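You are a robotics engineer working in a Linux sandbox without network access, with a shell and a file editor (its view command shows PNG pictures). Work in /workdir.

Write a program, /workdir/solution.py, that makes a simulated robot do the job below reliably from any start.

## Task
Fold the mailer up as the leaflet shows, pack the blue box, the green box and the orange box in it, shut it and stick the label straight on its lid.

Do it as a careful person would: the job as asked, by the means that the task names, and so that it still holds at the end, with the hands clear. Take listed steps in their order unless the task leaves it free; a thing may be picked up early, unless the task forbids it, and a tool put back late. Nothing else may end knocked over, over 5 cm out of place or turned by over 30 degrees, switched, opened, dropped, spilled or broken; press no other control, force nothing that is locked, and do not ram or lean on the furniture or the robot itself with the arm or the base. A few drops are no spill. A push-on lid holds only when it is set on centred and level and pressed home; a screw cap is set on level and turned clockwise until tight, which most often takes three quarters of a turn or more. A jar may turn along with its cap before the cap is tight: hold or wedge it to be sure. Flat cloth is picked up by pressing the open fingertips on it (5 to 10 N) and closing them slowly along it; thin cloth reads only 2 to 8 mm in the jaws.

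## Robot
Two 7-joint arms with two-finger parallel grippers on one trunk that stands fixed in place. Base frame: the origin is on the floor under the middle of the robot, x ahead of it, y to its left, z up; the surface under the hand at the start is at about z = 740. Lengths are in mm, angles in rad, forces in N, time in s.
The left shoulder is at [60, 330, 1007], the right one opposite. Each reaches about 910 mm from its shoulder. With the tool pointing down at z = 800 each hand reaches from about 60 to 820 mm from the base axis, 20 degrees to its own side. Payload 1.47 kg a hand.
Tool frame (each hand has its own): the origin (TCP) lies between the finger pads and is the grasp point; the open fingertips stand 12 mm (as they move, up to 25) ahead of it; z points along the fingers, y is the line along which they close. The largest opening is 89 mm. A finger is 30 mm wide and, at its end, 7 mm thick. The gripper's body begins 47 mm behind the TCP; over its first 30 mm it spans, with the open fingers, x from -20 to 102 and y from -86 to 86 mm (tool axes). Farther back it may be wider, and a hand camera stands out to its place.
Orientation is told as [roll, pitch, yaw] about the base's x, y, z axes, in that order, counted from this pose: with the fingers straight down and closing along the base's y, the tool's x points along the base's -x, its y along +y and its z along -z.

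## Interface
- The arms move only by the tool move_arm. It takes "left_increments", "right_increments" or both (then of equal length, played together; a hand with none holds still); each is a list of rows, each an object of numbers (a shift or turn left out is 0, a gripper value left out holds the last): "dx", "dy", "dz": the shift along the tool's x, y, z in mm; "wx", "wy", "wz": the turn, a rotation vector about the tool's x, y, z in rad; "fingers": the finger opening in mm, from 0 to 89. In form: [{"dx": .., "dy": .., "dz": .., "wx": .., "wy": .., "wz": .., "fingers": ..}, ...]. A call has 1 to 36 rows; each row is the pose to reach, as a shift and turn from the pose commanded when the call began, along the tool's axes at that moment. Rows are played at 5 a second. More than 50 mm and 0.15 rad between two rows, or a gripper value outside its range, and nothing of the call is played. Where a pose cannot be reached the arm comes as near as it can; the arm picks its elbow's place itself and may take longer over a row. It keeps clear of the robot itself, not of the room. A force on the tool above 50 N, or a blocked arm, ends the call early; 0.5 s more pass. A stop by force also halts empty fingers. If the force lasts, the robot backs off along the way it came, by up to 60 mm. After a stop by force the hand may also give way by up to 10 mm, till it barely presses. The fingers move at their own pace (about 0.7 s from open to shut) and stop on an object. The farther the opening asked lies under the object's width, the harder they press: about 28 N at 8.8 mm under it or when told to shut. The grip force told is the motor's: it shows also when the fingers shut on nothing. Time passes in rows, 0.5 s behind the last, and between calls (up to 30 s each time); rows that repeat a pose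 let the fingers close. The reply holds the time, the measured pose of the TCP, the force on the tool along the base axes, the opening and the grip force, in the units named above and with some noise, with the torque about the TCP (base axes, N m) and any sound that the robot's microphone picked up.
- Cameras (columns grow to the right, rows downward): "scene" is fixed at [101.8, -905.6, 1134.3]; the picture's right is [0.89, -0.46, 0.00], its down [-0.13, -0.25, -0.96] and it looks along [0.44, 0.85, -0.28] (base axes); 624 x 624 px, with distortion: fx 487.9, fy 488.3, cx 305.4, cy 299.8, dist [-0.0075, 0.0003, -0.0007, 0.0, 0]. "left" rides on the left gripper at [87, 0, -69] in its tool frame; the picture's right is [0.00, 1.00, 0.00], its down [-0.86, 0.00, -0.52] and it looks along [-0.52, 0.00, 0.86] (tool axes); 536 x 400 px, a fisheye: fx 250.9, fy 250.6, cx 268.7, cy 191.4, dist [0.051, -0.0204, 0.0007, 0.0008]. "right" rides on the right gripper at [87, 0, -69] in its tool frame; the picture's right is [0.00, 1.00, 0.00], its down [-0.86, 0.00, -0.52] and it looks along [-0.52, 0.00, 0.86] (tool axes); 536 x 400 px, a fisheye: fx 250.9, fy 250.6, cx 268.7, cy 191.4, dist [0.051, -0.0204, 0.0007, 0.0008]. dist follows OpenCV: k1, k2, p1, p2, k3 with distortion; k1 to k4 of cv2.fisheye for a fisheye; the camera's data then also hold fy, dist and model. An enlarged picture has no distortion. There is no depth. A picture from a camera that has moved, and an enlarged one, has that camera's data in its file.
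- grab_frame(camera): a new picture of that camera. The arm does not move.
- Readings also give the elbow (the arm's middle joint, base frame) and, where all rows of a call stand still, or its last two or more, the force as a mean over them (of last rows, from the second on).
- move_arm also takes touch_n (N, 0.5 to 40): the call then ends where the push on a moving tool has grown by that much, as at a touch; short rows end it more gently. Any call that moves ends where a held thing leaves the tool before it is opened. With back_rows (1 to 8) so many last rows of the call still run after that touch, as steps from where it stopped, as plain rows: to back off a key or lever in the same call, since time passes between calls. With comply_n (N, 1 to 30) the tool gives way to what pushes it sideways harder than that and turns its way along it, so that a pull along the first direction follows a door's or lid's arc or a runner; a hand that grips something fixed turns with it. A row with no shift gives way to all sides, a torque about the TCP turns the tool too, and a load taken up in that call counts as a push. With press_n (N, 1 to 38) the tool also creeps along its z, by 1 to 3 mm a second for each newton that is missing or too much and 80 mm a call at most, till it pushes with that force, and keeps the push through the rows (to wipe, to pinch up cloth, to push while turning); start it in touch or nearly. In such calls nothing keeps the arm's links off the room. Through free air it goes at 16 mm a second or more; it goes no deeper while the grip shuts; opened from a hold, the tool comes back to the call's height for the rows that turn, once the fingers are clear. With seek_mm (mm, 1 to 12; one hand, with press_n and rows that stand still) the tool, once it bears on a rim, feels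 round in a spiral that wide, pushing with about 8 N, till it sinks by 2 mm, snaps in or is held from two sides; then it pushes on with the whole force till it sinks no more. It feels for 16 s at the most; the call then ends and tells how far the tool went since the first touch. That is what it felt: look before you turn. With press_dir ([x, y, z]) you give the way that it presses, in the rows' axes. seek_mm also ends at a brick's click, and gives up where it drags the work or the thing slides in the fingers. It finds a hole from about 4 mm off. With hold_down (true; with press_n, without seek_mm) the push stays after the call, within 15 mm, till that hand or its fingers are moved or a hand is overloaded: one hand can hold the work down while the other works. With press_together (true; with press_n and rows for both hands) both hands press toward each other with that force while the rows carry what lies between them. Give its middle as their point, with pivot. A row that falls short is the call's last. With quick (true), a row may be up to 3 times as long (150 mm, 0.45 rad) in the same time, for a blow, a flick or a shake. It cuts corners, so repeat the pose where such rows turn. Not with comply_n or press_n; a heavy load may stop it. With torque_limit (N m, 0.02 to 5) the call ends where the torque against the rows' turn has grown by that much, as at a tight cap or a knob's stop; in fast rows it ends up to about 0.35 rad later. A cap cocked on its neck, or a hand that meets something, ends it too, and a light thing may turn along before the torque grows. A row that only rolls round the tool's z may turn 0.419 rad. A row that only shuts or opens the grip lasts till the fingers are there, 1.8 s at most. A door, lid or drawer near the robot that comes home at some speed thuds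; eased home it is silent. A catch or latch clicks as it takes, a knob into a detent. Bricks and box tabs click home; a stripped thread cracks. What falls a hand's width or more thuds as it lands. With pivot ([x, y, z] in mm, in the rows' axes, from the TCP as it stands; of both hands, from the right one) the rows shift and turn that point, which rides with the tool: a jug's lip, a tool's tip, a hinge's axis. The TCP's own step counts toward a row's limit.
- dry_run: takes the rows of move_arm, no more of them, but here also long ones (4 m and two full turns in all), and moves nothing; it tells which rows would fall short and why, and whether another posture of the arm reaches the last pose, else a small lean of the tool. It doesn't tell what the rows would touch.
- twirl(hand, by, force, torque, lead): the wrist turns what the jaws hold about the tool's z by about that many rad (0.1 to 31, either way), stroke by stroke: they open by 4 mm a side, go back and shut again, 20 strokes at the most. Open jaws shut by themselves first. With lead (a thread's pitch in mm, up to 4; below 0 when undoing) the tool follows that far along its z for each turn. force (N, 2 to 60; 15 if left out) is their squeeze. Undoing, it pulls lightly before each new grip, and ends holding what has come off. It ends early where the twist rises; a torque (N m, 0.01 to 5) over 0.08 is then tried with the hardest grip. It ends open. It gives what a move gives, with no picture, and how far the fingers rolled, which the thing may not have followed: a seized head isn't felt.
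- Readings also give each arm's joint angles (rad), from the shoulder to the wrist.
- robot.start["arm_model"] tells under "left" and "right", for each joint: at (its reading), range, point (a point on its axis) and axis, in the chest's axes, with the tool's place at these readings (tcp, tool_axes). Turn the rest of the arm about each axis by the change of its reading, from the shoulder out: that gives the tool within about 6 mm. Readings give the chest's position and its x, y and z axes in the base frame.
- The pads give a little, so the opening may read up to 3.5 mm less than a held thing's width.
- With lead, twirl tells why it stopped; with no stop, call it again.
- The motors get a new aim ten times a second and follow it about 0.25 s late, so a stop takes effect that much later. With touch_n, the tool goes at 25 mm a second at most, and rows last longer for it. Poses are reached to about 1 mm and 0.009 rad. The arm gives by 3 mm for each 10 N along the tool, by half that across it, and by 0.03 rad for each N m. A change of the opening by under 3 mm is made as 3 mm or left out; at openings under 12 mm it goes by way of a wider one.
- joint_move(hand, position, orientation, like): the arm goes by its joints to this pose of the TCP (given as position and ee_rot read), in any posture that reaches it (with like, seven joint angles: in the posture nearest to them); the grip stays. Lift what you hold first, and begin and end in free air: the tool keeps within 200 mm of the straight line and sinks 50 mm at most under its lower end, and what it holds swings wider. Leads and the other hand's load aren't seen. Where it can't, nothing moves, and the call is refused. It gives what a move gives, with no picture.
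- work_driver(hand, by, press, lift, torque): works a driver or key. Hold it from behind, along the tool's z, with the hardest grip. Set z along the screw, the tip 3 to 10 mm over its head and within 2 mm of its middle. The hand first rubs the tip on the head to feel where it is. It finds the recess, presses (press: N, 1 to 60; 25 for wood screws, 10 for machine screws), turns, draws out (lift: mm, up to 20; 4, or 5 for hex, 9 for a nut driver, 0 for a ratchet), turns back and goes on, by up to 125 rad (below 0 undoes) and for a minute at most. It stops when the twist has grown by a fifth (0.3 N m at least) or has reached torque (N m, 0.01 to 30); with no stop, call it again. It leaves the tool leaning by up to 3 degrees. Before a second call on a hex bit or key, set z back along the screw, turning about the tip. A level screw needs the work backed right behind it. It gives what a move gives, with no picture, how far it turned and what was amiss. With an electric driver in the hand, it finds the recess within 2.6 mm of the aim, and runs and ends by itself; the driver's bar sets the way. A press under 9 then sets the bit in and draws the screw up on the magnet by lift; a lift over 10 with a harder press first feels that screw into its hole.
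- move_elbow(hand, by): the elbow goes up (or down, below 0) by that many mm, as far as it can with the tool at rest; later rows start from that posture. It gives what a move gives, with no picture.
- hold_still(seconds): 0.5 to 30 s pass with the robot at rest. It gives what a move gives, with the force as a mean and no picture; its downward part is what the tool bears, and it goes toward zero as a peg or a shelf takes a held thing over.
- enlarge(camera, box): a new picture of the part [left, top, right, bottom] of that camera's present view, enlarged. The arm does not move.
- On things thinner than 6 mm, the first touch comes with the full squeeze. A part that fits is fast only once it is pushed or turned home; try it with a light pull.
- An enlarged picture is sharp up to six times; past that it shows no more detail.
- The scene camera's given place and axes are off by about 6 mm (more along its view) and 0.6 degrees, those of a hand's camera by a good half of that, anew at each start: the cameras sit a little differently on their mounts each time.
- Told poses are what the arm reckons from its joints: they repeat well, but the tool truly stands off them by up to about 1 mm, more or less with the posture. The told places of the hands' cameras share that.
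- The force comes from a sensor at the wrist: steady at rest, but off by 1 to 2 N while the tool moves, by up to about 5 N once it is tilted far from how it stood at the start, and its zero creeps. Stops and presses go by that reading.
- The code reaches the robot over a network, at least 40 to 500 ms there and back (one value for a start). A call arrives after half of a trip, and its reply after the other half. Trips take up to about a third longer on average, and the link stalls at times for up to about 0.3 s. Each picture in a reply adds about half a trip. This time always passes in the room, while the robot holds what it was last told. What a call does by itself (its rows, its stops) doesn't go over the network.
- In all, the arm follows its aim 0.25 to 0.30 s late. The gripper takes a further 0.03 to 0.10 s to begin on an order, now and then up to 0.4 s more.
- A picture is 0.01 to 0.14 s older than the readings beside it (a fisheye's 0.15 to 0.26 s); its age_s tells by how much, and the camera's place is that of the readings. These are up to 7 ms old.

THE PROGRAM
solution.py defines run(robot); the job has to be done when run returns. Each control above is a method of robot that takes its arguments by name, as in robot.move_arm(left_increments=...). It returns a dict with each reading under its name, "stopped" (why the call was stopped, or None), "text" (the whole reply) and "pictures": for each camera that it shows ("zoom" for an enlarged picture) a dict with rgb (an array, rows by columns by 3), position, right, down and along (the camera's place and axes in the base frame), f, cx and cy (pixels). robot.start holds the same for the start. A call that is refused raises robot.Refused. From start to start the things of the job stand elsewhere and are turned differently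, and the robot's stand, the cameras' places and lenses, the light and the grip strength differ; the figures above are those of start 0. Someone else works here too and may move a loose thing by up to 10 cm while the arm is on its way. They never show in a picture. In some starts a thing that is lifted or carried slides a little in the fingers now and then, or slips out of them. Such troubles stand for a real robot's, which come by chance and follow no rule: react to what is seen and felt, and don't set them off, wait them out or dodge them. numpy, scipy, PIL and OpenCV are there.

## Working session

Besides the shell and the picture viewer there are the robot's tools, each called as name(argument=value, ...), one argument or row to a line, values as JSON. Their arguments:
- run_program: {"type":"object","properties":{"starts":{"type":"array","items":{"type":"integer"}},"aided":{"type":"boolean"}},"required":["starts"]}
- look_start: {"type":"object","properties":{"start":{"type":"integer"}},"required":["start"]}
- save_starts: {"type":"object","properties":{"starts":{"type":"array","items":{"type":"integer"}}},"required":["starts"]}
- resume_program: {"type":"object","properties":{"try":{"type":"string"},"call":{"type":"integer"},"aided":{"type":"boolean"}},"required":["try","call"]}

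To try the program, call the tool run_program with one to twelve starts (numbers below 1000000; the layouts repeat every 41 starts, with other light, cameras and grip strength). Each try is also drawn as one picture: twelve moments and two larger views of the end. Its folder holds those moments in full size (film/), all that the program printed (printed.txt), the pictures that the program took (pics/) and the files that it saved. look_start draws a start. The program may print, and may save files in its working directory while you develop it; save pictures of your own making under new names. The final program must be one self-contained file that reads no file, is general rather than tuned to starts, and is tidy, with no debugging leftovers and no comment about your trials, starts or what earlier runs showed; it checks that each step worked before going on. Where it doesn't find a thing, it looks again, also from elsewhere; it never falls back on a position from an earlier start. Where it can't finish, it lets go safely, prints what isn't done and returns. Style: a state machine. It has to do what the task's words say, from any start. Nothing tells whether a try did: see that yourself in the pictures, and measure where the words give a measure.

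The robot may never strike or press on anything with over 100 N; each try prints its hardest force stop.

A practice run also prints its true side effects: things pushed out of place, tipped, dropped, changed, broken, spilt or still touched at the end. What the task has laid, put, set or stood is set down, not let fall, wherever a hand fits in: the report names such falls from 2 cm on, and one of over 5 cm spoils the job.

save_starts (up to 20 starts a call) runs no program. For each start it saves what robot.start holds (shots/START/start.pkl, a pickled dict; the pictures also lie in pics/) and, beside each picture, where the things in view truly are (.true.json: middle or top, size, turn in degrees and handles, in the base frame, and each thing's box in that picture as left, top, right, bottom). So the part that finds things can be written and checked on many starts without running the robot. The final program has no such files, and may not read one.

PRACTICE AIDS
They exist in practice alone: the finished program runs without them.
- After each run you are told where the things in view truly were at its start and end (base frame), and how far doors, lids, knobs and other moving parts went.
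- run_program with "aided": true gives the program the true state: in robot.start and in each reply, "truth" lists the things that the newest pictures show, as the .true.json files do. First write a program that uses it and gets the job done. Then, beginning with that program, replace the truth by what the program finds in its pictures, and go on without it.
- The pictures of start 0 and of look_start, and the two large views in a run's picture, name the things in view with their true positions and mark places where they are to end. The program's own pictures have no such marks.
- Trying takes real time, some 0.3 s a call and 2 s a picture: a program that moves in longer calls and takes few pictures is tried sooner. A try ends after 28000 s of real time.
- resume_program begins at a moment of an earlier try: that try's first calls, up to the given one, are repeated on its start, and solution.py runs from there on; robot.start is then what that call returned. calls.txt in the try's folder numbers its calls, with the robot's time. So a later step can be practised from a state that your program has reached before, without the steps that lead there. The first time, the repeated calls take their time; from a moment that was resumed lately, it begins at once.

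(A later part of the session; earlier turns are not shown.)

run_program(
  starts=[18,13,19,17,0],
  aided=true,
)

```text
start 18: the program ran to its end; ended at 716 s after 391 calls; force stops 0; side effects: none; picture: runs/069_start18/film.png
truly, at the start (base frame, mm): mailer middle [584.0, 103.0, 741.0], turned -35.0 degrees; blue box middle [330.0, 299.0, 748.0], turned 40.0 degrees; mailer inside top [587.0, 106.0, 743.0], turned -35.0 degrees; green box middle [336.0, 450.0, 748.0], turned 2.0 degrees; orange box middle [502.0, 333.0, 748.0], turned -48.0 degrees; label middle [550.0, -299.0, 800.0], turned -101.0 degrees; mailer left lid wing middle [593.0, 305.0, 741.0], turned to 0.0 degrees (shut 90.0, open 0.0); mailer left back ear middle [541.0, 237.0, 741.0], turned to 0.0 degrees (shut 90.0, open 0.0); mailer left inner wall middle [415.0, 220.0, 741.0], turned to -0.0 degrees (shut 90.0, open 0.0); mailer left wall top middle [446.0, 198.0, 741.0], turned to -0.0 degrees (shut 90.0, open 0.0); mailer left outer wall middle [478.0, 176.0, 741.0], turned to -0.0 degrees (shut 90.0, open 0.0); mailer lid middle [683.0, 244.0, 741.0], turned to -0.0 degrees (shut 90.0, open 0.0); mailer tuck flap middle [729.0, 311.0, 741.0], turned to -0.0 degrees (shut 90.0, open 0.0); mailer back wall middle [634.0, 174.0, 741.0], turned to -0.0 degrees (shut 90.0, open 0.0); mailer left front ear middle [443.0, 97.0, 741.0], turned to -0.0 degrees (shut 90.0, open 0.0); mailer front wall middle [535.0, 32.0, 741.0], turned to 0.0 degrees (shut 90.0, open 0.0)
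truly, at the end (base frame, mm): mailer middle [584.0, 103.0, 741.0], turned -35.0 degrees; blue box middle [371.0, 351.0, 748.0], turned 37.0 degrees; mailer inside top [587.0, 106.0, 743.0], turned -35.0 degrees; green box middle [336.0, 450.0, 748.0], turned 2.0 degrees; orange box middle [502.0, 334.0, 748.0], turned -48.0 degrees; label middle [550.0, -299.0, 800.0], turned -101.0 degrees; mailer left lid wing middle [593.0, 305.0, 741.0], turned to 0.0 degrees (shut 90.0, open 0.0); mailer left back ear middle [541.0, 237.0, 741.0], turned to 0.0 degrees (shut 90.0, open 0.0); mailer left wall top middle [446.0, 198.0, 741.0], turned to -0.0 degrees (shut 90.0, open 0.0); mailer left inner wall middle [415.0, 220.0, 741.0], turned to -0.0 degrees (shut 90.0, open 0.0); mailer left outer wall middle [478.0, 176.0, 741.0], turned to -0.0 degrees (shut 90.0, open 0.0); mailer lid middle [683.0, 244.0, 741.0], turned to -0.0 degrees (shut 90.0, open 0.0); mailer back wall middle [634.0, 174.0, 741.0], turned to -0.0 degrees (shut 90.0, open 0.0); mailer tuck flap middle [729.0, 311.0, 741.0], turned to -0.0 degrees (shut 90.0, open 0.0); mailer left front ear middle [443.0, 97.0, 741.0], turned to -0.0 degrees (shut 90.0, open 0.0); mailer front wall middle [535.0, 32.0, 741.0], turned to 0.0 degrees (shut 90.0, open 0.0)
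truly, parts that move: mailer left lid wing turns from 90 (shut) to 0 (open) degrees: 0 at the start, 0 to 0 on the way, 0 at the end; mailer left back ear turns from 90 (shut) to 0 (open) degrees: 0 at the start, 0 to 0 on the way, 0 at the end; mailer left inner wall turns from 90 (shut) to 0 (open) degrees: -0 at the start, -0 to -0 on the way, -0 at the end; mailer left wall top turns from 90 (shut) to 0 (open) degrees: -0 at the start, -0 to -0 on the way, -0 at the end; mailer left outer wall turns from 90 (shut) to 0 (open) degrees: -0 at the start, -0 to -0 on the way, -0 at the end; mailer lid turns from 90 (shut) to 0 (open) degrees: -0 at the start, -0 to -0 on the way, -0 at the end; mailer tuck flap turns from 90 (shut) to 0 (open) degrees: -0 at the start, -0 to -0 on the way, -0 at the end; mailer back wall turns from 90 (shut) to 0 (open) degrees: -0 at the start, -0 to -0 on the way, -0 at the end

start 13: the program ran to its end; ended at 715 s after 380 calls; force stops 0; side effects: none; picture: runs/069_start13/film.png
truly, at the start (base frame, mm): mailer middle [358.0, -124.0, 741.0], turned -96.0 degrees; blue box middle [284.0, 173.0, 748.0], turned -155.0 degrees; mailer inside top [362.0, -124.0, 743.0], turned -96.0 degrees; green box middle [402.0, 187.0, 748.0], turned -128.0 degrees; orange box middle [609.0, 102.0, 748.0], turned -82.0 degrees; label middle [464.0, -349.0, 800.0], turned -117.0 degrees; mailer right back ear middle [430.0, -245.0, 741.0], turned to 0.0 degrees (shut 90.0, open 0.0); mailer back wall middle [444.0, -133.0, 741.0], turned to -0.0 degrees (shut 90.0, open 0.0); mailer right lid wing middle [516.0, -250.0, 741.0], turned to 0.0 degrees (shut 90.0, open 0.0); mailer lid middle [529.0, -143.0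, 741.0], turned to -0.0 degrees (shut 90.0, open 0.0); mailer right outer wall middle [343.0, -252.0, 741.0], turned to -0.0 degrees (shut 90.0, open 0.0); label feeder middle [507.0, -371.0, 775.0], turned -117.0 degrees; mailer tuck flap middle [610.0, -152.0, 741.0], turned to -0.0 degrees (shut 90.0, open 0.0); mailer right wall top middle [339.0, -290.0, 741.0], turned to -0.0 degrees (shut 90.0, open 0.0); mailer left back ear middle [455.0, -21.0, 741.0], turned to 0.0 degrees (shut 90.0, open 0.0); mailer left lid wing middle [540.0, -35.0, 741.0], turned to 0.0 degrees (shut 90.0, open 0.0)
truly, at the end (base frame, mm): mailer middle [358.0, -124.0, 741.0], turned -96.0 degrees; blue box middle [291.0, 196.0, 748.0], turned -162.0 degrees; mailer inside top [362.0, -124.0, 743.0], turned -96.0 degrees; green box middle [402.0, 187.0, 748.0], turned -128.0 degrees; orange box middle [611.0, 102.0, 748.0], turned -82.0 degrees; label middle [464.0, -349.0, 800.0], turned -117.0 degrees; mailer right inner wall middle [335.0, -328.0, 741.0], turned to -0.0 degrees (shut 90.0, open 0.0); mailer left lid wing middle [540.0, -35.0, 741.0], turned to 0.0 degrees (shut 90.0, open 0.0); label feeder middle [507.0, -371.0, 775.0], turned -117.0 degrees; mailer right wall top middle [339.0, -290.0, 741.0], turned to -0.0 degrees (shut 90.0, open 0.0); mailer left back ear middle [455.0, -21.0, 741.0], turned to 0.0 degrees (shut 90.0, open 0.0); mailer right outer wall middle [343.0, -252.0, 741.0], turned to -0.0 degrees (shut 90.0, open 0.0); mailer left inner wall middle [381.0, 81.0, 741.0], turned to -0.0 degrees (shut 90.0, open 0.0); mailer left wall top middle [377.0, 43.0, 741.0], turned to -0.0 degrees (shut 90.0, open 0.0); mailer right back ear middle [430.0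, -245.0, 741.0], turned to 0.0 degrees (shut 90.0, open 0.0); mailer right front ear middle [260.0, -226.0, 741.0], turned to -0.0 degrees (shut 90.0, open 0.0)
truly, parts that move: mailer right back ear turns from 90 (shut) to 0 (open) degrees: 0 at the start, 0 to 0 on the way, 0 at the end; mailer back wall turns from 90 (shut) to 0 (open) degrees: -0 at the start, -0 to -0 on the way, -0 at the end; mailer right lid wing turns from 90 (shut) to 0 (open) degrees: 0 at the start, 0 to 0 on the way, 0 at the end; mailer lid turns from 90 (shut) to 0 (open) degrees: -0 at the start, -0 to -0 on the way, -0 at the end; mailer right outer wall turns from 90 (shut) to 0 (open) degrees: -0 at the start, -0 to -0 on the way, -0 at the end; mailer tuck flap turns from 90 (shut) to 0 (open) degrees: -0 at the start, -0 to -0 on the way, -0 at the end; mailer right wall top turns from 90 (shut) to 0 (open) degrees: -0 at the start, -0 to -0 on the way, -0 at the end; mailer left back ear turns from 90 (shut) to 0 (open) degrees: 0 at the start, 0 to 0 on the way, 0 at the end

start 19: the program ran to its end; ended at 682 s after 393 calls; force stops 0; side effects: none; picture: runs/069_start19/film.png
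truly, at the start (base frame, mm): mailer middle [478.0, -91.0, 741.0], turned 159.0 degrees; blue box middle [581.0, 259.0, 748.0], turned 145.0 degrees; mailer inside top [477.0, -95.0, 743.0], turned 159.0 degrees; green box middle [564.0, 88.0, 748.0], turned -131.0 degrees; orange box middle [467.0, 227.0, 748.0], turned 119.0 degrees; label middle [458.0, -471.0, 800.0], turned -103.0 degrees; mailer lid middle [417.0, -252.0, 741.0], turned to -0.0 degrees (shut 90.0, open 0.0); mailer back wall middle [447.0, -173.0, 741.0], turned to -0.0 degrees (shut 90.0, open 0.0); mailer right lid wing middle [317.0, -214.0, 741.0], turned to 0.0 degrees (shut 90.0, open 0.0); mailer tuck flap middle [389.0, -329.0, 741.0], turned to -0.0 degrees (shut 90.0, open 0.0); mailer right front ear middle [403.0, 29.0, 741.0], turned to -0.0 degrees (shut 90.0, open 0.0); mailer right back ear middle [343.0, -131.0, 741.0], turned to 0.0 degrees (shut 90.0, open 0.0); mailer left lid wing middle [519.0, -290.0, 741.0], turned to 0.0 degrees (shut 90.0, open 0.0); mailer left back ear middle [554.0, -211.0, 741.0], turned to 0.0 degrees (shut 90.0, open 0.0); mailer front wall middle [509.0, -10.0, 741.0], turned to 0.0 degrees (shut 90.0, open 0.0); mailer right outer wall middle [357.0, -46.0, 741.0], turned to -0.0 degrees (shut 90.0, open 0.0)
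truly, at the end (base frame, mm): mailer middle [478.0, -91.0, 741.0], turned 159.0 degrees; blue box middle [575.0, 304.0, 748.0], turned 141.0 degrees; mailer inside top [477.0, -95.0, 743.0], turned 159.0 degrees; green box middle [564.0, 88.0, 748.0], turned -131.0 degrees; orange box middle [468.0, 228.0, 748.0], turned 118.0 degrees; label middle [458.0, -471.0, 800.0], turned -103.0 degrees; label feeder middle [505.0, -482.0, 775.0], turned -103.0 degrees; mailer tuck flap middle [389.0, -329.0, 741.0], turned to -0.0 degrees (shut 90.0, open 0.0); mailer right front ear middle [403.0, 29.0, 741.0], turned to -0.0 degrees (shut 90.0, open 0.0); mailer front wall middle [509.0, -10.0, 741.0], turned to 0.0 degrees (shut 90.0, open 0.0); mailer lid middle [417.0, -252.0, 741.0], turned to -0.0 degrees (shut 90.0, open 0.0); mailer right lid wing middle [317.0, -214.0, 741.0], turned to 0.0 degrees (shut 90.0, open 0.0); mailer left lid wing middle [519.0, -290.0, 741.0], turned to 0.0 degrees (shut 90.0, open 0.0); mailer right outer wall middle [357.0, -46.0, 741.0], turned to -0.0 degrees (shut 90.0, open 0.0); mailer right wall top middle [321.0, -32.0, 741.0], turned to -0.0 degrees (shut 90.0, open 0.0); mailer left front ear middle [614.0, -51.0, 741.0], turned to -0.0 degrees (shut 90.0, open 0.0)
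truly, parts that move: mailer lid turns from 90 (shut) to 0 (open) degrees: -0 at the start, -0 to -0 on the way, -0 at the end; mailer back wall turns from 90 (shut) to 0 (open) degrees: -0 at the start, -0 to -0 on the way, -0 at the end; mailer right lid wing turns from 90 (shut) to 0 (open) degrees: 0 at the start, 0 to 0 on the way, 0 at the end; mailer tuck flap turns from 90 (shut) to 0 (open) degrees: -0 at the start, -0 to -0 on the way, -0 at the end; mailer right front ear turns from 90 (shut) to 0 (open) degrees: -0 at the start, -0 to -0 on the way, -0 at the end; mailer right back ear turns from 90 (shut) to 0 (open) degrees: 0 at the start, 0 to 0 on the way, 0 at the end; mailer left lid wing turns from 90 (shut) to 0 (open) degrees: 0 at the start, 0 to 0 on the way, 0 at the end; mailer left back ear turns from 90 (shut) to 0 (open) degrees: 0 at the start, 0 to 0 on the way, 0 at the end

start 17: the program ran to its end; ended at 700 s after 374 calls; force stops 0; side effects: none; picture: runs/069_start17/film.png
truly, at the start (base frame, mm): mailer middle [553.0, -28.0, 742.0], turned -140.0 degrees; blue box middle [373.0, 210.0, 748.0], turned 168.0 degrees; mailer inside top [556.0, -31.0, 743.0], turned -140.0 degrees; green box middle [367.0, -65.0, 748.0], turned -35.0 degrees; orange box middle [550.0, 198.0, 748.0], turned -41.0 degrees; label middle [445.0, -469.0, 800.0], turned -99.0 degrees; mailer front wall middle [497.0, 38.0, 742.0], turned to 0.0 degrees (shut 90.0, open 0.0); mailer left front ear middle [584.0, 110.0, 742.0], turned to -0.0 degrees (shut 90.0, open 0.0); mailer right front ear middle [412.0, -36.0, 742.0], turned to 0.0 degrees (shut 90.0, open 0.0); mailer right inner wall middle [397.0, -161.0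, 742.0], turned to -0.0 degrees (shut 90.0, open 0.0); mailer right wall top middle [425.0, -137.0, 742.0], turned to -0.0 degrees (shut 90.0, open 0.0); mailer left outer wall middle [651.0, 56.0, 742.0], turned to 0.1 degrees (shut 90.0, open 0.0); mailer right outer wall middle [455.0, -111.0, 742.0], turned to 0.0 degrees (shut 90.0, open 0.0); mailer right back ear middle [523.0, -166.0, 742.0], turned to -0.0 degrees (shut 90.0, open 0.0); mailer left wall top middle [681.0, 81.0, 742.0], turned to -0.0 degrees (shut 90.0, open 0.0); mailer right lid wing middle [582.0, -228.0, 742.0], turned to -0.0 degrees (shut 90.0, open 0.0)
truly, at the end (base frame, mm): mailer middle [553.0, -28.0, 742.0], turned -140.0 degrees; blue box middle [390.0, 210.0, 748.0], turned 171.0 degrees; mailer inside top [556.0, -31.0, 743.0], turned -140.0 degrees; green box middle [367.0, -65.0, 748.0], turned -35.0 degrees; orange box middle [552.0, 200.0, 748.0], turned -41.0 degrees; label middle [445.0, -469.0, 800.0], turned -99.0 degrees; mailer left front ear middle [584.0, 110.0, 742.0], turned to -0.0 degrees (shut 90.0, open 0.0); label feeder middle [493.0, -477.0, 775.0], turned -99.0 degrees; mailer front wall middle [497.0, 38.0, 742.0], turned to 0.0 degrees (shut 90.0, open 0.0); mailer left outer wall middle [651.0, 56.0, 742.0], turned to 0.1 degrees (shut 90.0, open 0.0); mailer left wall top middle [681.0, 81.0, 742.0], turned to -0.0 degrees (shut 90.0, open 0.0); mailer left inner wall middle [710.0, 106.0, 742.0], turned to -0.0 degrees (shut 90.0, open 0.0); mailer right front ear middle [412.0, -36.0, 742.0], turned to 0.0 degrees (shut 90.0, open 0.0); mailer left back ear middle [695.0, -20.0, 742.0], turned to 0.0 degrees (shut 90.0, open 0.0); mailer right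 inner wall middle [397.0, -161.0, 742.0], turned to -0.0 degrees (shut 90.0, open 0.0); mailer back wall middle [610.0, -94.0, 742.0], turned to 0.0 degrees (shut 90.0, open 0.0)
truly, parts that move: mailer front wall turns from 90 (shut) to 0 (open) degrees: 0 at the start, 0 to 0 on the way, 0 at the end; mailer left front ear turns from 90 (shut) to 0 (open) degrees: -0 at the start, -0 to -0 on the way, -0 at the end; mailer right front ear turns from 90 (shut) to 0 (open) degrees: 0 at the start, 0 to 0 on the way, 0 at the end; mailer right inner wall turns from 90 (shut) to 0 (open) degrees: -0 at the start, -0 to -0 on the way, -0 at the end; mailer right wall top turns from 90 (shut) to 0 (open) degrees: -0 at the start, -0 to -0 on the way, -0 at the end; mailer left outer wall turns from 90 (shut) to 0 (open) degrees: 0.1 at the start, 0.1 to 0.1 on the way, 0.1 at the end; mailer right outer wall turns from 90 (shut) to 0 (open) degrees: 0 at the start, 0 to 0 on the way, 0 at the end; mailer right back ear turns from 90 (shut) to 0 (open) degrees: -0 at the start, -0 to -0 on the way, -0 at the end

start 0: the program ran to its end; ended at 730 s after 382 calls; force stops 0; side effects: none; picture: runs/069_start0/film.png
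truly, at the start (base frame, mm): mailer middle [548.0, 49.0, 741.0], turned -75.0 degrees; blue box middle [349.0, 196.0, 748.0], turned -137.0 degrees; mailer inside top [551.0, 50.0, 743.0], turned -75.0 degrees; green box middle [393.0, 336.0, 748.0], turned 143.0 degrees; orange box middle [633.0, 289.0, 748.0], turned -100.0 degrees; label middle [330.0, -302.0, 800.0], turned -73.0 degrees; mailer right front ear middle [495.0, -82.0, 741.0], turned to -0.0 degrees (shut 90.0, open 0.0); mailer right outer wall middle [582.0, -75.0, 741.0], turned to -0.0 degrees (shut 90.0, open 0.0); mailer front wall middle [464.0, 26.0, 741.0], turned to 0.0 degrees (shut 90.0, open 0.0); mailer right wall top middle [592.0, -113.0, 741.0], turned to -0.0 degrees (shut 90.0, open 0.0); label feeder middle [376.0, -288.0, 775.0], turned -73.0 degrees; mailer right inner wall middle [602.0, -149.0, 741.0], turned to -0.0 degrees (shut 90.0, open 0.0); mailer left inner wall middle [493.0, 248.0, 741.0], turned to -0.0 degrees (shut 90.0, open 0.0); mailer right back ear middle [660.0, -37.0, 741.0], turned to 0.0 degrees (shut 90.0, open 0.0); mailer left wall top middle [503.0, 211.0, 741.0], turned to -0.0 degrees (shut 90.0, open 0.0); mailer left front ear middle [435.0, 135.0, 741.0], turned to -0.0 degrees (shut 90.0, open 0.0)
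truly, at the end (base frame, mm): mailer middle [548.0, 49.0, 741.0], turned -75.0 degrees; blue box middle [347.0, 201.0, 748.0], turned -139.0 degrees; mailer inside top [551.0, 50.0, 743.0], turned -75.0 degrees; green box middle [393.0, 336.0, 748.0], turned 143.0 degrees; orange box middle [634.0, 290.0, 748.0], turned -100.0 degrees; label middle [330.0, -302.0, 800.0], turned -73.0 degrees; mailer left lid wing middle [685.0, 199.0, 741.0], turned to 0.0 degrees (shut 90.0, open 0.0); mailer left back ear middle [600.0, 180.0, 741.0], turned to 0.0 degrees (shut 90.0, open 0.0); mailer left inner wall middle [493.0, 248.0, 741.0], turned to -0.0 degrees (shut 90.0, open 0.0); mailer left wall top middle [503.0, 211.0, 741.0], turned to -0.0 degrees (shut 90.0, open 0.0); mailer left outer wall middle [514.0, 174.0, 741.0], turned to -0.0 degrees (shut 90.0, open 0.0); label feeder middle [376.0, -288.0, 775.0], turned -73.0 degrees; mailer lid middle [714.0, 94.0, 741.0], turned to -0.0 degrees (shut 90.0, open 0.0); mailer back wall middle [632.0, 72.0, 741.0], turned to -0.0 degrees (shut 90.0, open 0.0); mailer tuck flap middle [793.0, 116.0, 741.0], turned to -0.0 degrees (shut 90.0, open 0.0); mailer left front ear middle [435.0, 135.0, 741.0], turned to -0.0 degrees (shut 90.0, open 0.0)
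truly, parts that move: mailer right front ear turns from 90 (shut) to 0 (open) degrees: -0 at the start, -0 to -0 on the way, -0 at the end; mailer right outer wall turns from 90 (shut) to 0 (open) degrees: -0 at the start, -0 to -0 on the way, -0 at the end; mailer front wall turns from 90 (shut) to 0 (open) degrees: 0 at the start, 0 to 0 on the way, 0 at the end; mailer right wall top turns from 90 (shut) to 0 (open) degrees: -0 at the start, -0 to -0 on the way, -0 at the end; mailer right inner wall turns from 90 (shut) to 0 (open) degrees: -0 at the start, -0 to -0 on the way, -0 at the end; mailer left inner wall turns from 90 (shut) to 0 (open) degrees: -0 at the start, -0 to -0 on the way, -0 at the end; mailer right back ear turns from 90 (shut) to 0 (open) degrees: 0 at the start, 0 to 0 on the way, 0 at the end; mailer left wall top turns from 90 (shut) to 0 (open) degrees: -0 at the start, -0 to -0 on the way, -0 at the end
```

```bash
cd /workdir; grep trial runs/069_start*/log.txt | head -150; cat dev/extra.py; wc -l dev/src/*.py
```

```text
runs/069_start0/log.txt:trial blue 4 9 g41.6/9 dz-0
runs/069_start0/log.txt:trial blue 7 12 g41.6/16 dz+0
runs/069_start0/log.txt:trial blue 4 9 g41.6/9 dz+0
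runs/069_start0/log.txt:trial blue 7 12 g41.6/16 dz+0
runs/069_start0/log.txt:trial blue 4 9 g41.6/10 dz-0
runs/069_start0/log.txt:trial blue 7 12 g41.6/17 dz-0
runs/069_start0/log.txt:trial blue 4 9 g41.6/10 dz+0
runs/069_start0/log.txt:trial blue 7 12 g41.6/17 dz+0
runs/069_start0/log.txt:trial blue 4 9 g41.6/9 dz+0
runs/069_start0/log.txt:trial blue 7 12 g41.6/17 dz+0
runs/069_start0/log.txt:trial blue 4 9 g41.6/10 dz+0
runs/069_start0/log.txt:trial blue 7 12 g41.6/17 dz-0
runs/069_start0/log.txt:trial blue 4 9 g41.6/9 dz+0
runs/069_start0/log.txt:trial blue 7 12 g41.6/17 dz-0
runs/069_start0/log.txt:trial blue 4 9 g41.6/9 dz+0
runs/069_start0/log.txt:trial blue 7 12 g41.6/17 dz-0
runs/069_start0/log.txt:trial blue 4 9 g41.6/9 dz-0
runs/069_start0/log.txt:trial blue 7 12 g41.6/16 dz-0
runs/069_start0/log.txt:trial orange 38 11 g37.2/28 dz+0
runs/069_start13/log.txt:trial blue 4 9 g41.5/9 dz-0
runs/069_start13/log.txt:trial blue 7 12 g41.5/16 dz+0
runs/069_start13/log.txt:trial blue 4 9 g41.5/9 dz+0
runs/069_start13/log.txt:trial blue 7 12 g41.2/16 dz-0
runs/069_start13/log.txt:trial blue 4 9 g41.5/9 dz+0
runs/069_start13/log.txt:trial blue 7 12 g41.2/16 dz+0
runs/069_start13/log.txt:trial blue 4 9 g41.5/9 dz-0
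runs/069_start13/log.txt:trial blue 7 12 g41.5/16 dz-0
runs/069_start13/log.txt:trial blue 4 9 g41.5/9 dz+0
runs/069_start13/log.txt:trial blue 7 12 g41.2/16 dz+0
runs/069_start13/log.txt:trial blue 4 9 g41.5/10 dz+0
runs/069_start13/log.txt:trial blue 7 12 g41.2/16 dz-0
runs/069_start13/log.txt:trial blue 4 9 g41.5/10 dz+0
runs/069_start13/log.txt:trial blue 7 12 g41.2/16 dz+7
runs/069_start13/log.txt:trial blue 4 9 g41.5/10 dz+0
runs/069_start13/log.txt:trial blue 7 12 g41.2/16 dz-0
runs/069_start13/log.txt:trial blue 4 9 g41.5/9 SLIP@12
runs/069_start13/log.txt:trial blue 7 12 g41.2/16 dz+0
runs/069_start13/log.txt:trial orange 38 11 g37.2/28 dz-0
runs/069_start17/log.txt:trial blue 4 9 g41.6/10 dz-0
runs/069_start17/log.txt:trial blue 7 12 g41.2/21 dz-0
runs/069_start17/log.txt:trial blue 4 9 g41.6/9 dz-0
runs/069_start17/log.txt:trial blue 7 12 g41.2/21 dz+0
runs/069_start17/log.txt:trial blue 4 9 g41.6/10 dz+0
runs/069_start17/log.txt:trial blue 7 12 g41.2/21 dz+0
runs/069_start17/log.txt:trial blue 4 9 g41.6/10 dz+0
runs/069_start17/log.txt:trial blue 7 12 g41.2/21 dz-0
runs/069_start17/log.txt:trial blue 4 9 g41.6/11 dz+0
runs/069_start17/log.txt:trial blue 7 12 g41.2/21 dz+0
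runs/069_start17/log.txt:trial blue 4 9 g41.6/10 SLIP@6
runs/069_start17/log.txt:trial blue 7 12 g41.2/20 dz+0
runs/069_start17/log.txt:trial blue 4 9 g41.6/10 dz+0
runs/069_start17/log.txt:trial blue 7 12 g41.2/21 dz-0
runs/069_start17/log.txt:trial blue 4 9 g41.6/11 dz-0
runs/069_start17/log.txt:trial blue 7 12 g41.2/21 dz+0
runs/069_start17/log.txt:trial blue 4 9 g41.6/10 SLIP@12
runs/069_start17/log.txt:trial blue 7 12 g41.2/21 dz+17
runs/069_start17/log.txt:trial orange 38 11 g37.2/22 dz-0
runs/069_start18/log.txt:trial blue 4 9 g41.6/10 dz-0
runs/069_start18/log.txt:trial blue 7 12 g41.6/21 dz+3
runs/069_start18/log.txt:trial blue 4 9 g41.6/10 dz-0
runs/069_start18/log.txt:trial blue 7 12 g41.2/22 dz+0
runs/069_start18/log.txt:trial blue 4 9 g41.6/10 dz-0
runs/069_start18/log.txt:trial blue 7 12 g41.6/22 dz+3
runs/069_start18/log.txt:trial blue 4 9 g41.6/11 dz+3
runs/069_start18/log.txt:trial blue 7 12 g41.6/22 SLIP@15
runs/069_start18/log.txt:trial blue 4 9 g41.6/11 dz+0
runs/069_start18/log.txt:trial blue 7 12 g41.2/22 dz+3
runs/069_start18/log.txt:trial blue 4 9 g41.6/11 dz+0
runs/069_start18/log.txt:trial blue 7 12 g41.2/22 dz+0
runs/069_start18/log.txt:trial blue 4 9 g41.6/10 dz+0
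runs/069_start18/log.txt:trial blue 7 12 g41.2/21 SLIP@15
runs/069_start18/log.txt:trial blue 4 9 g41.6/10 dz+0
runs/069_start18/log.txt:trial blue 7 12 g41.2/22 dz+0
runs/069_start18/log.txt:trial blue 4 9 g41.6/11 dz-0
runs/069_start18/log.txt:trial blue 7 12 g41.2/22 dz+0
runs/069_start18/log.txt:trial orange 38 11 g37.2/28 dz+0
runs/069_start19/log.txt:trial blue 4 9 g41.4/11 dz-0
runs/069_start19/log.txt:trial blue 7 12 g41.4/17 dz+2
runs/069_start19/log.txt:trial blue 4 9 g41.4/10 dz-0
runs/069_start19/log.txt:trial blue 7 12 g41.0/17 dz+8
runs/069_start19/log.txt:trial blue 4 9 g41.4/10 SLIP@8
runs/069_start19/log.txt:trial blue 7 12 g41.4/17 dz+0
runs/069_start19/log.txt:trial blue 4 9 g41.4/10 dz+0
runs/069_start19/log.txt:trial blue 7 12 g41.0/17 dz-0
runs/069_start19/log.txt:trial blue 4 9 g41.4/10 dz+0
runs/069_start19/log.txt:trial blue 7 12 g41.0/17 dz+0
runs/069_start19/log.txt:trial blue 4 9 g41.4/10 dz-0
runs/069_start19/log.txt:trial blue 7 12 g41.4/17 dz+4
runs/069_start19/log.txt:trial blue 4 9 g41.4/10 dz-0
runs/069_start19/log.txt:trial blue 7 12 g41.0/17 dz-0
runs/069_start19/log.txt:trial blue 4 9 g41.4/11 dz+5
runs/069_start19/log.txt:trial blue 7 12 g41.4/17 dz+6
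runs/069_start19/log.txt:trial blue 4 9 g41.4/10 dz-0
runs/069_start19/log.txt:trial blue 7 12 g41.4/17 dz+0
runs/069_start19/log.txt:trial orange 38 11 g37.2/22 dz+0
def trial(job, name, under, depth):
    global box_grip
    box_grip = lambda e: tips(vec(0, 0, e[2] - depth), aim(0, -12), e[1]).jaws(e[1] - under)
    H = job.hands; H.frame = TABLE
    hand, grip = job.approach(name, lambda g: [g, g.up(30)])
    w = job.boxes[name][1][1]
    H.go(hand, *[grip.up(25).jaws(w + 16)] * 2); H.go(hand, grip.jaws(w + 16), step=5, touch_n=6); H.grip(hand, max(grip.gap, 0))
    f = H.reply[hand + '_finger_force']; g = H.gap(hand); t0 = job.robot.t; z0 = H.place(hand).p[2]
    H.go(hand, grip.up(30), step=25); out = 'ok'
    for k in range(4):
        H.go(hand, grip.shift(30, 0, 40), grip.shift(-30, 0, 60), grip.shift(30, 0, 50), grip.shift(-30, 0, 40), grip.up(30), step=25)
        if H.gap(hand) < g - 1.5: out = 'SLIP@%.0f' % (job.robot.t - t0); break
    if out == 'ok':
        v = H.reply[hand + '_contact_force'][2]; H.go(hand, grip.up(-4), step=3, touch_n=2.5); out = 'dz%+.0f' % (H.place(hand).p[2] - z0)
    H.grip(hand, w + 12); H.go(hand, H.at(hand).back(40))
    log('trial', name, under, depth, 'g%.1f/%.0f' % (g, f), out)
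def EXPERIMENT(job):
    job.survey()
    for i in range(9):
        for under, depth in ((4, 9), (7, 12)):
            try: trial(job, 'blue', under, depth)
            except Trouble as e: log('trouble', e); job.let_go()
    try: trial(job, 'orange', 38, 11)
    except Trouble as e: log('trouble', e)
    job.let_go(); raise Halt()
  434 dev/src/a_core.py
  418 dev/src/b_sight.py
  248 dev/src/c_plan.py
  671 dev/src/d_job.py
 1771 total
```

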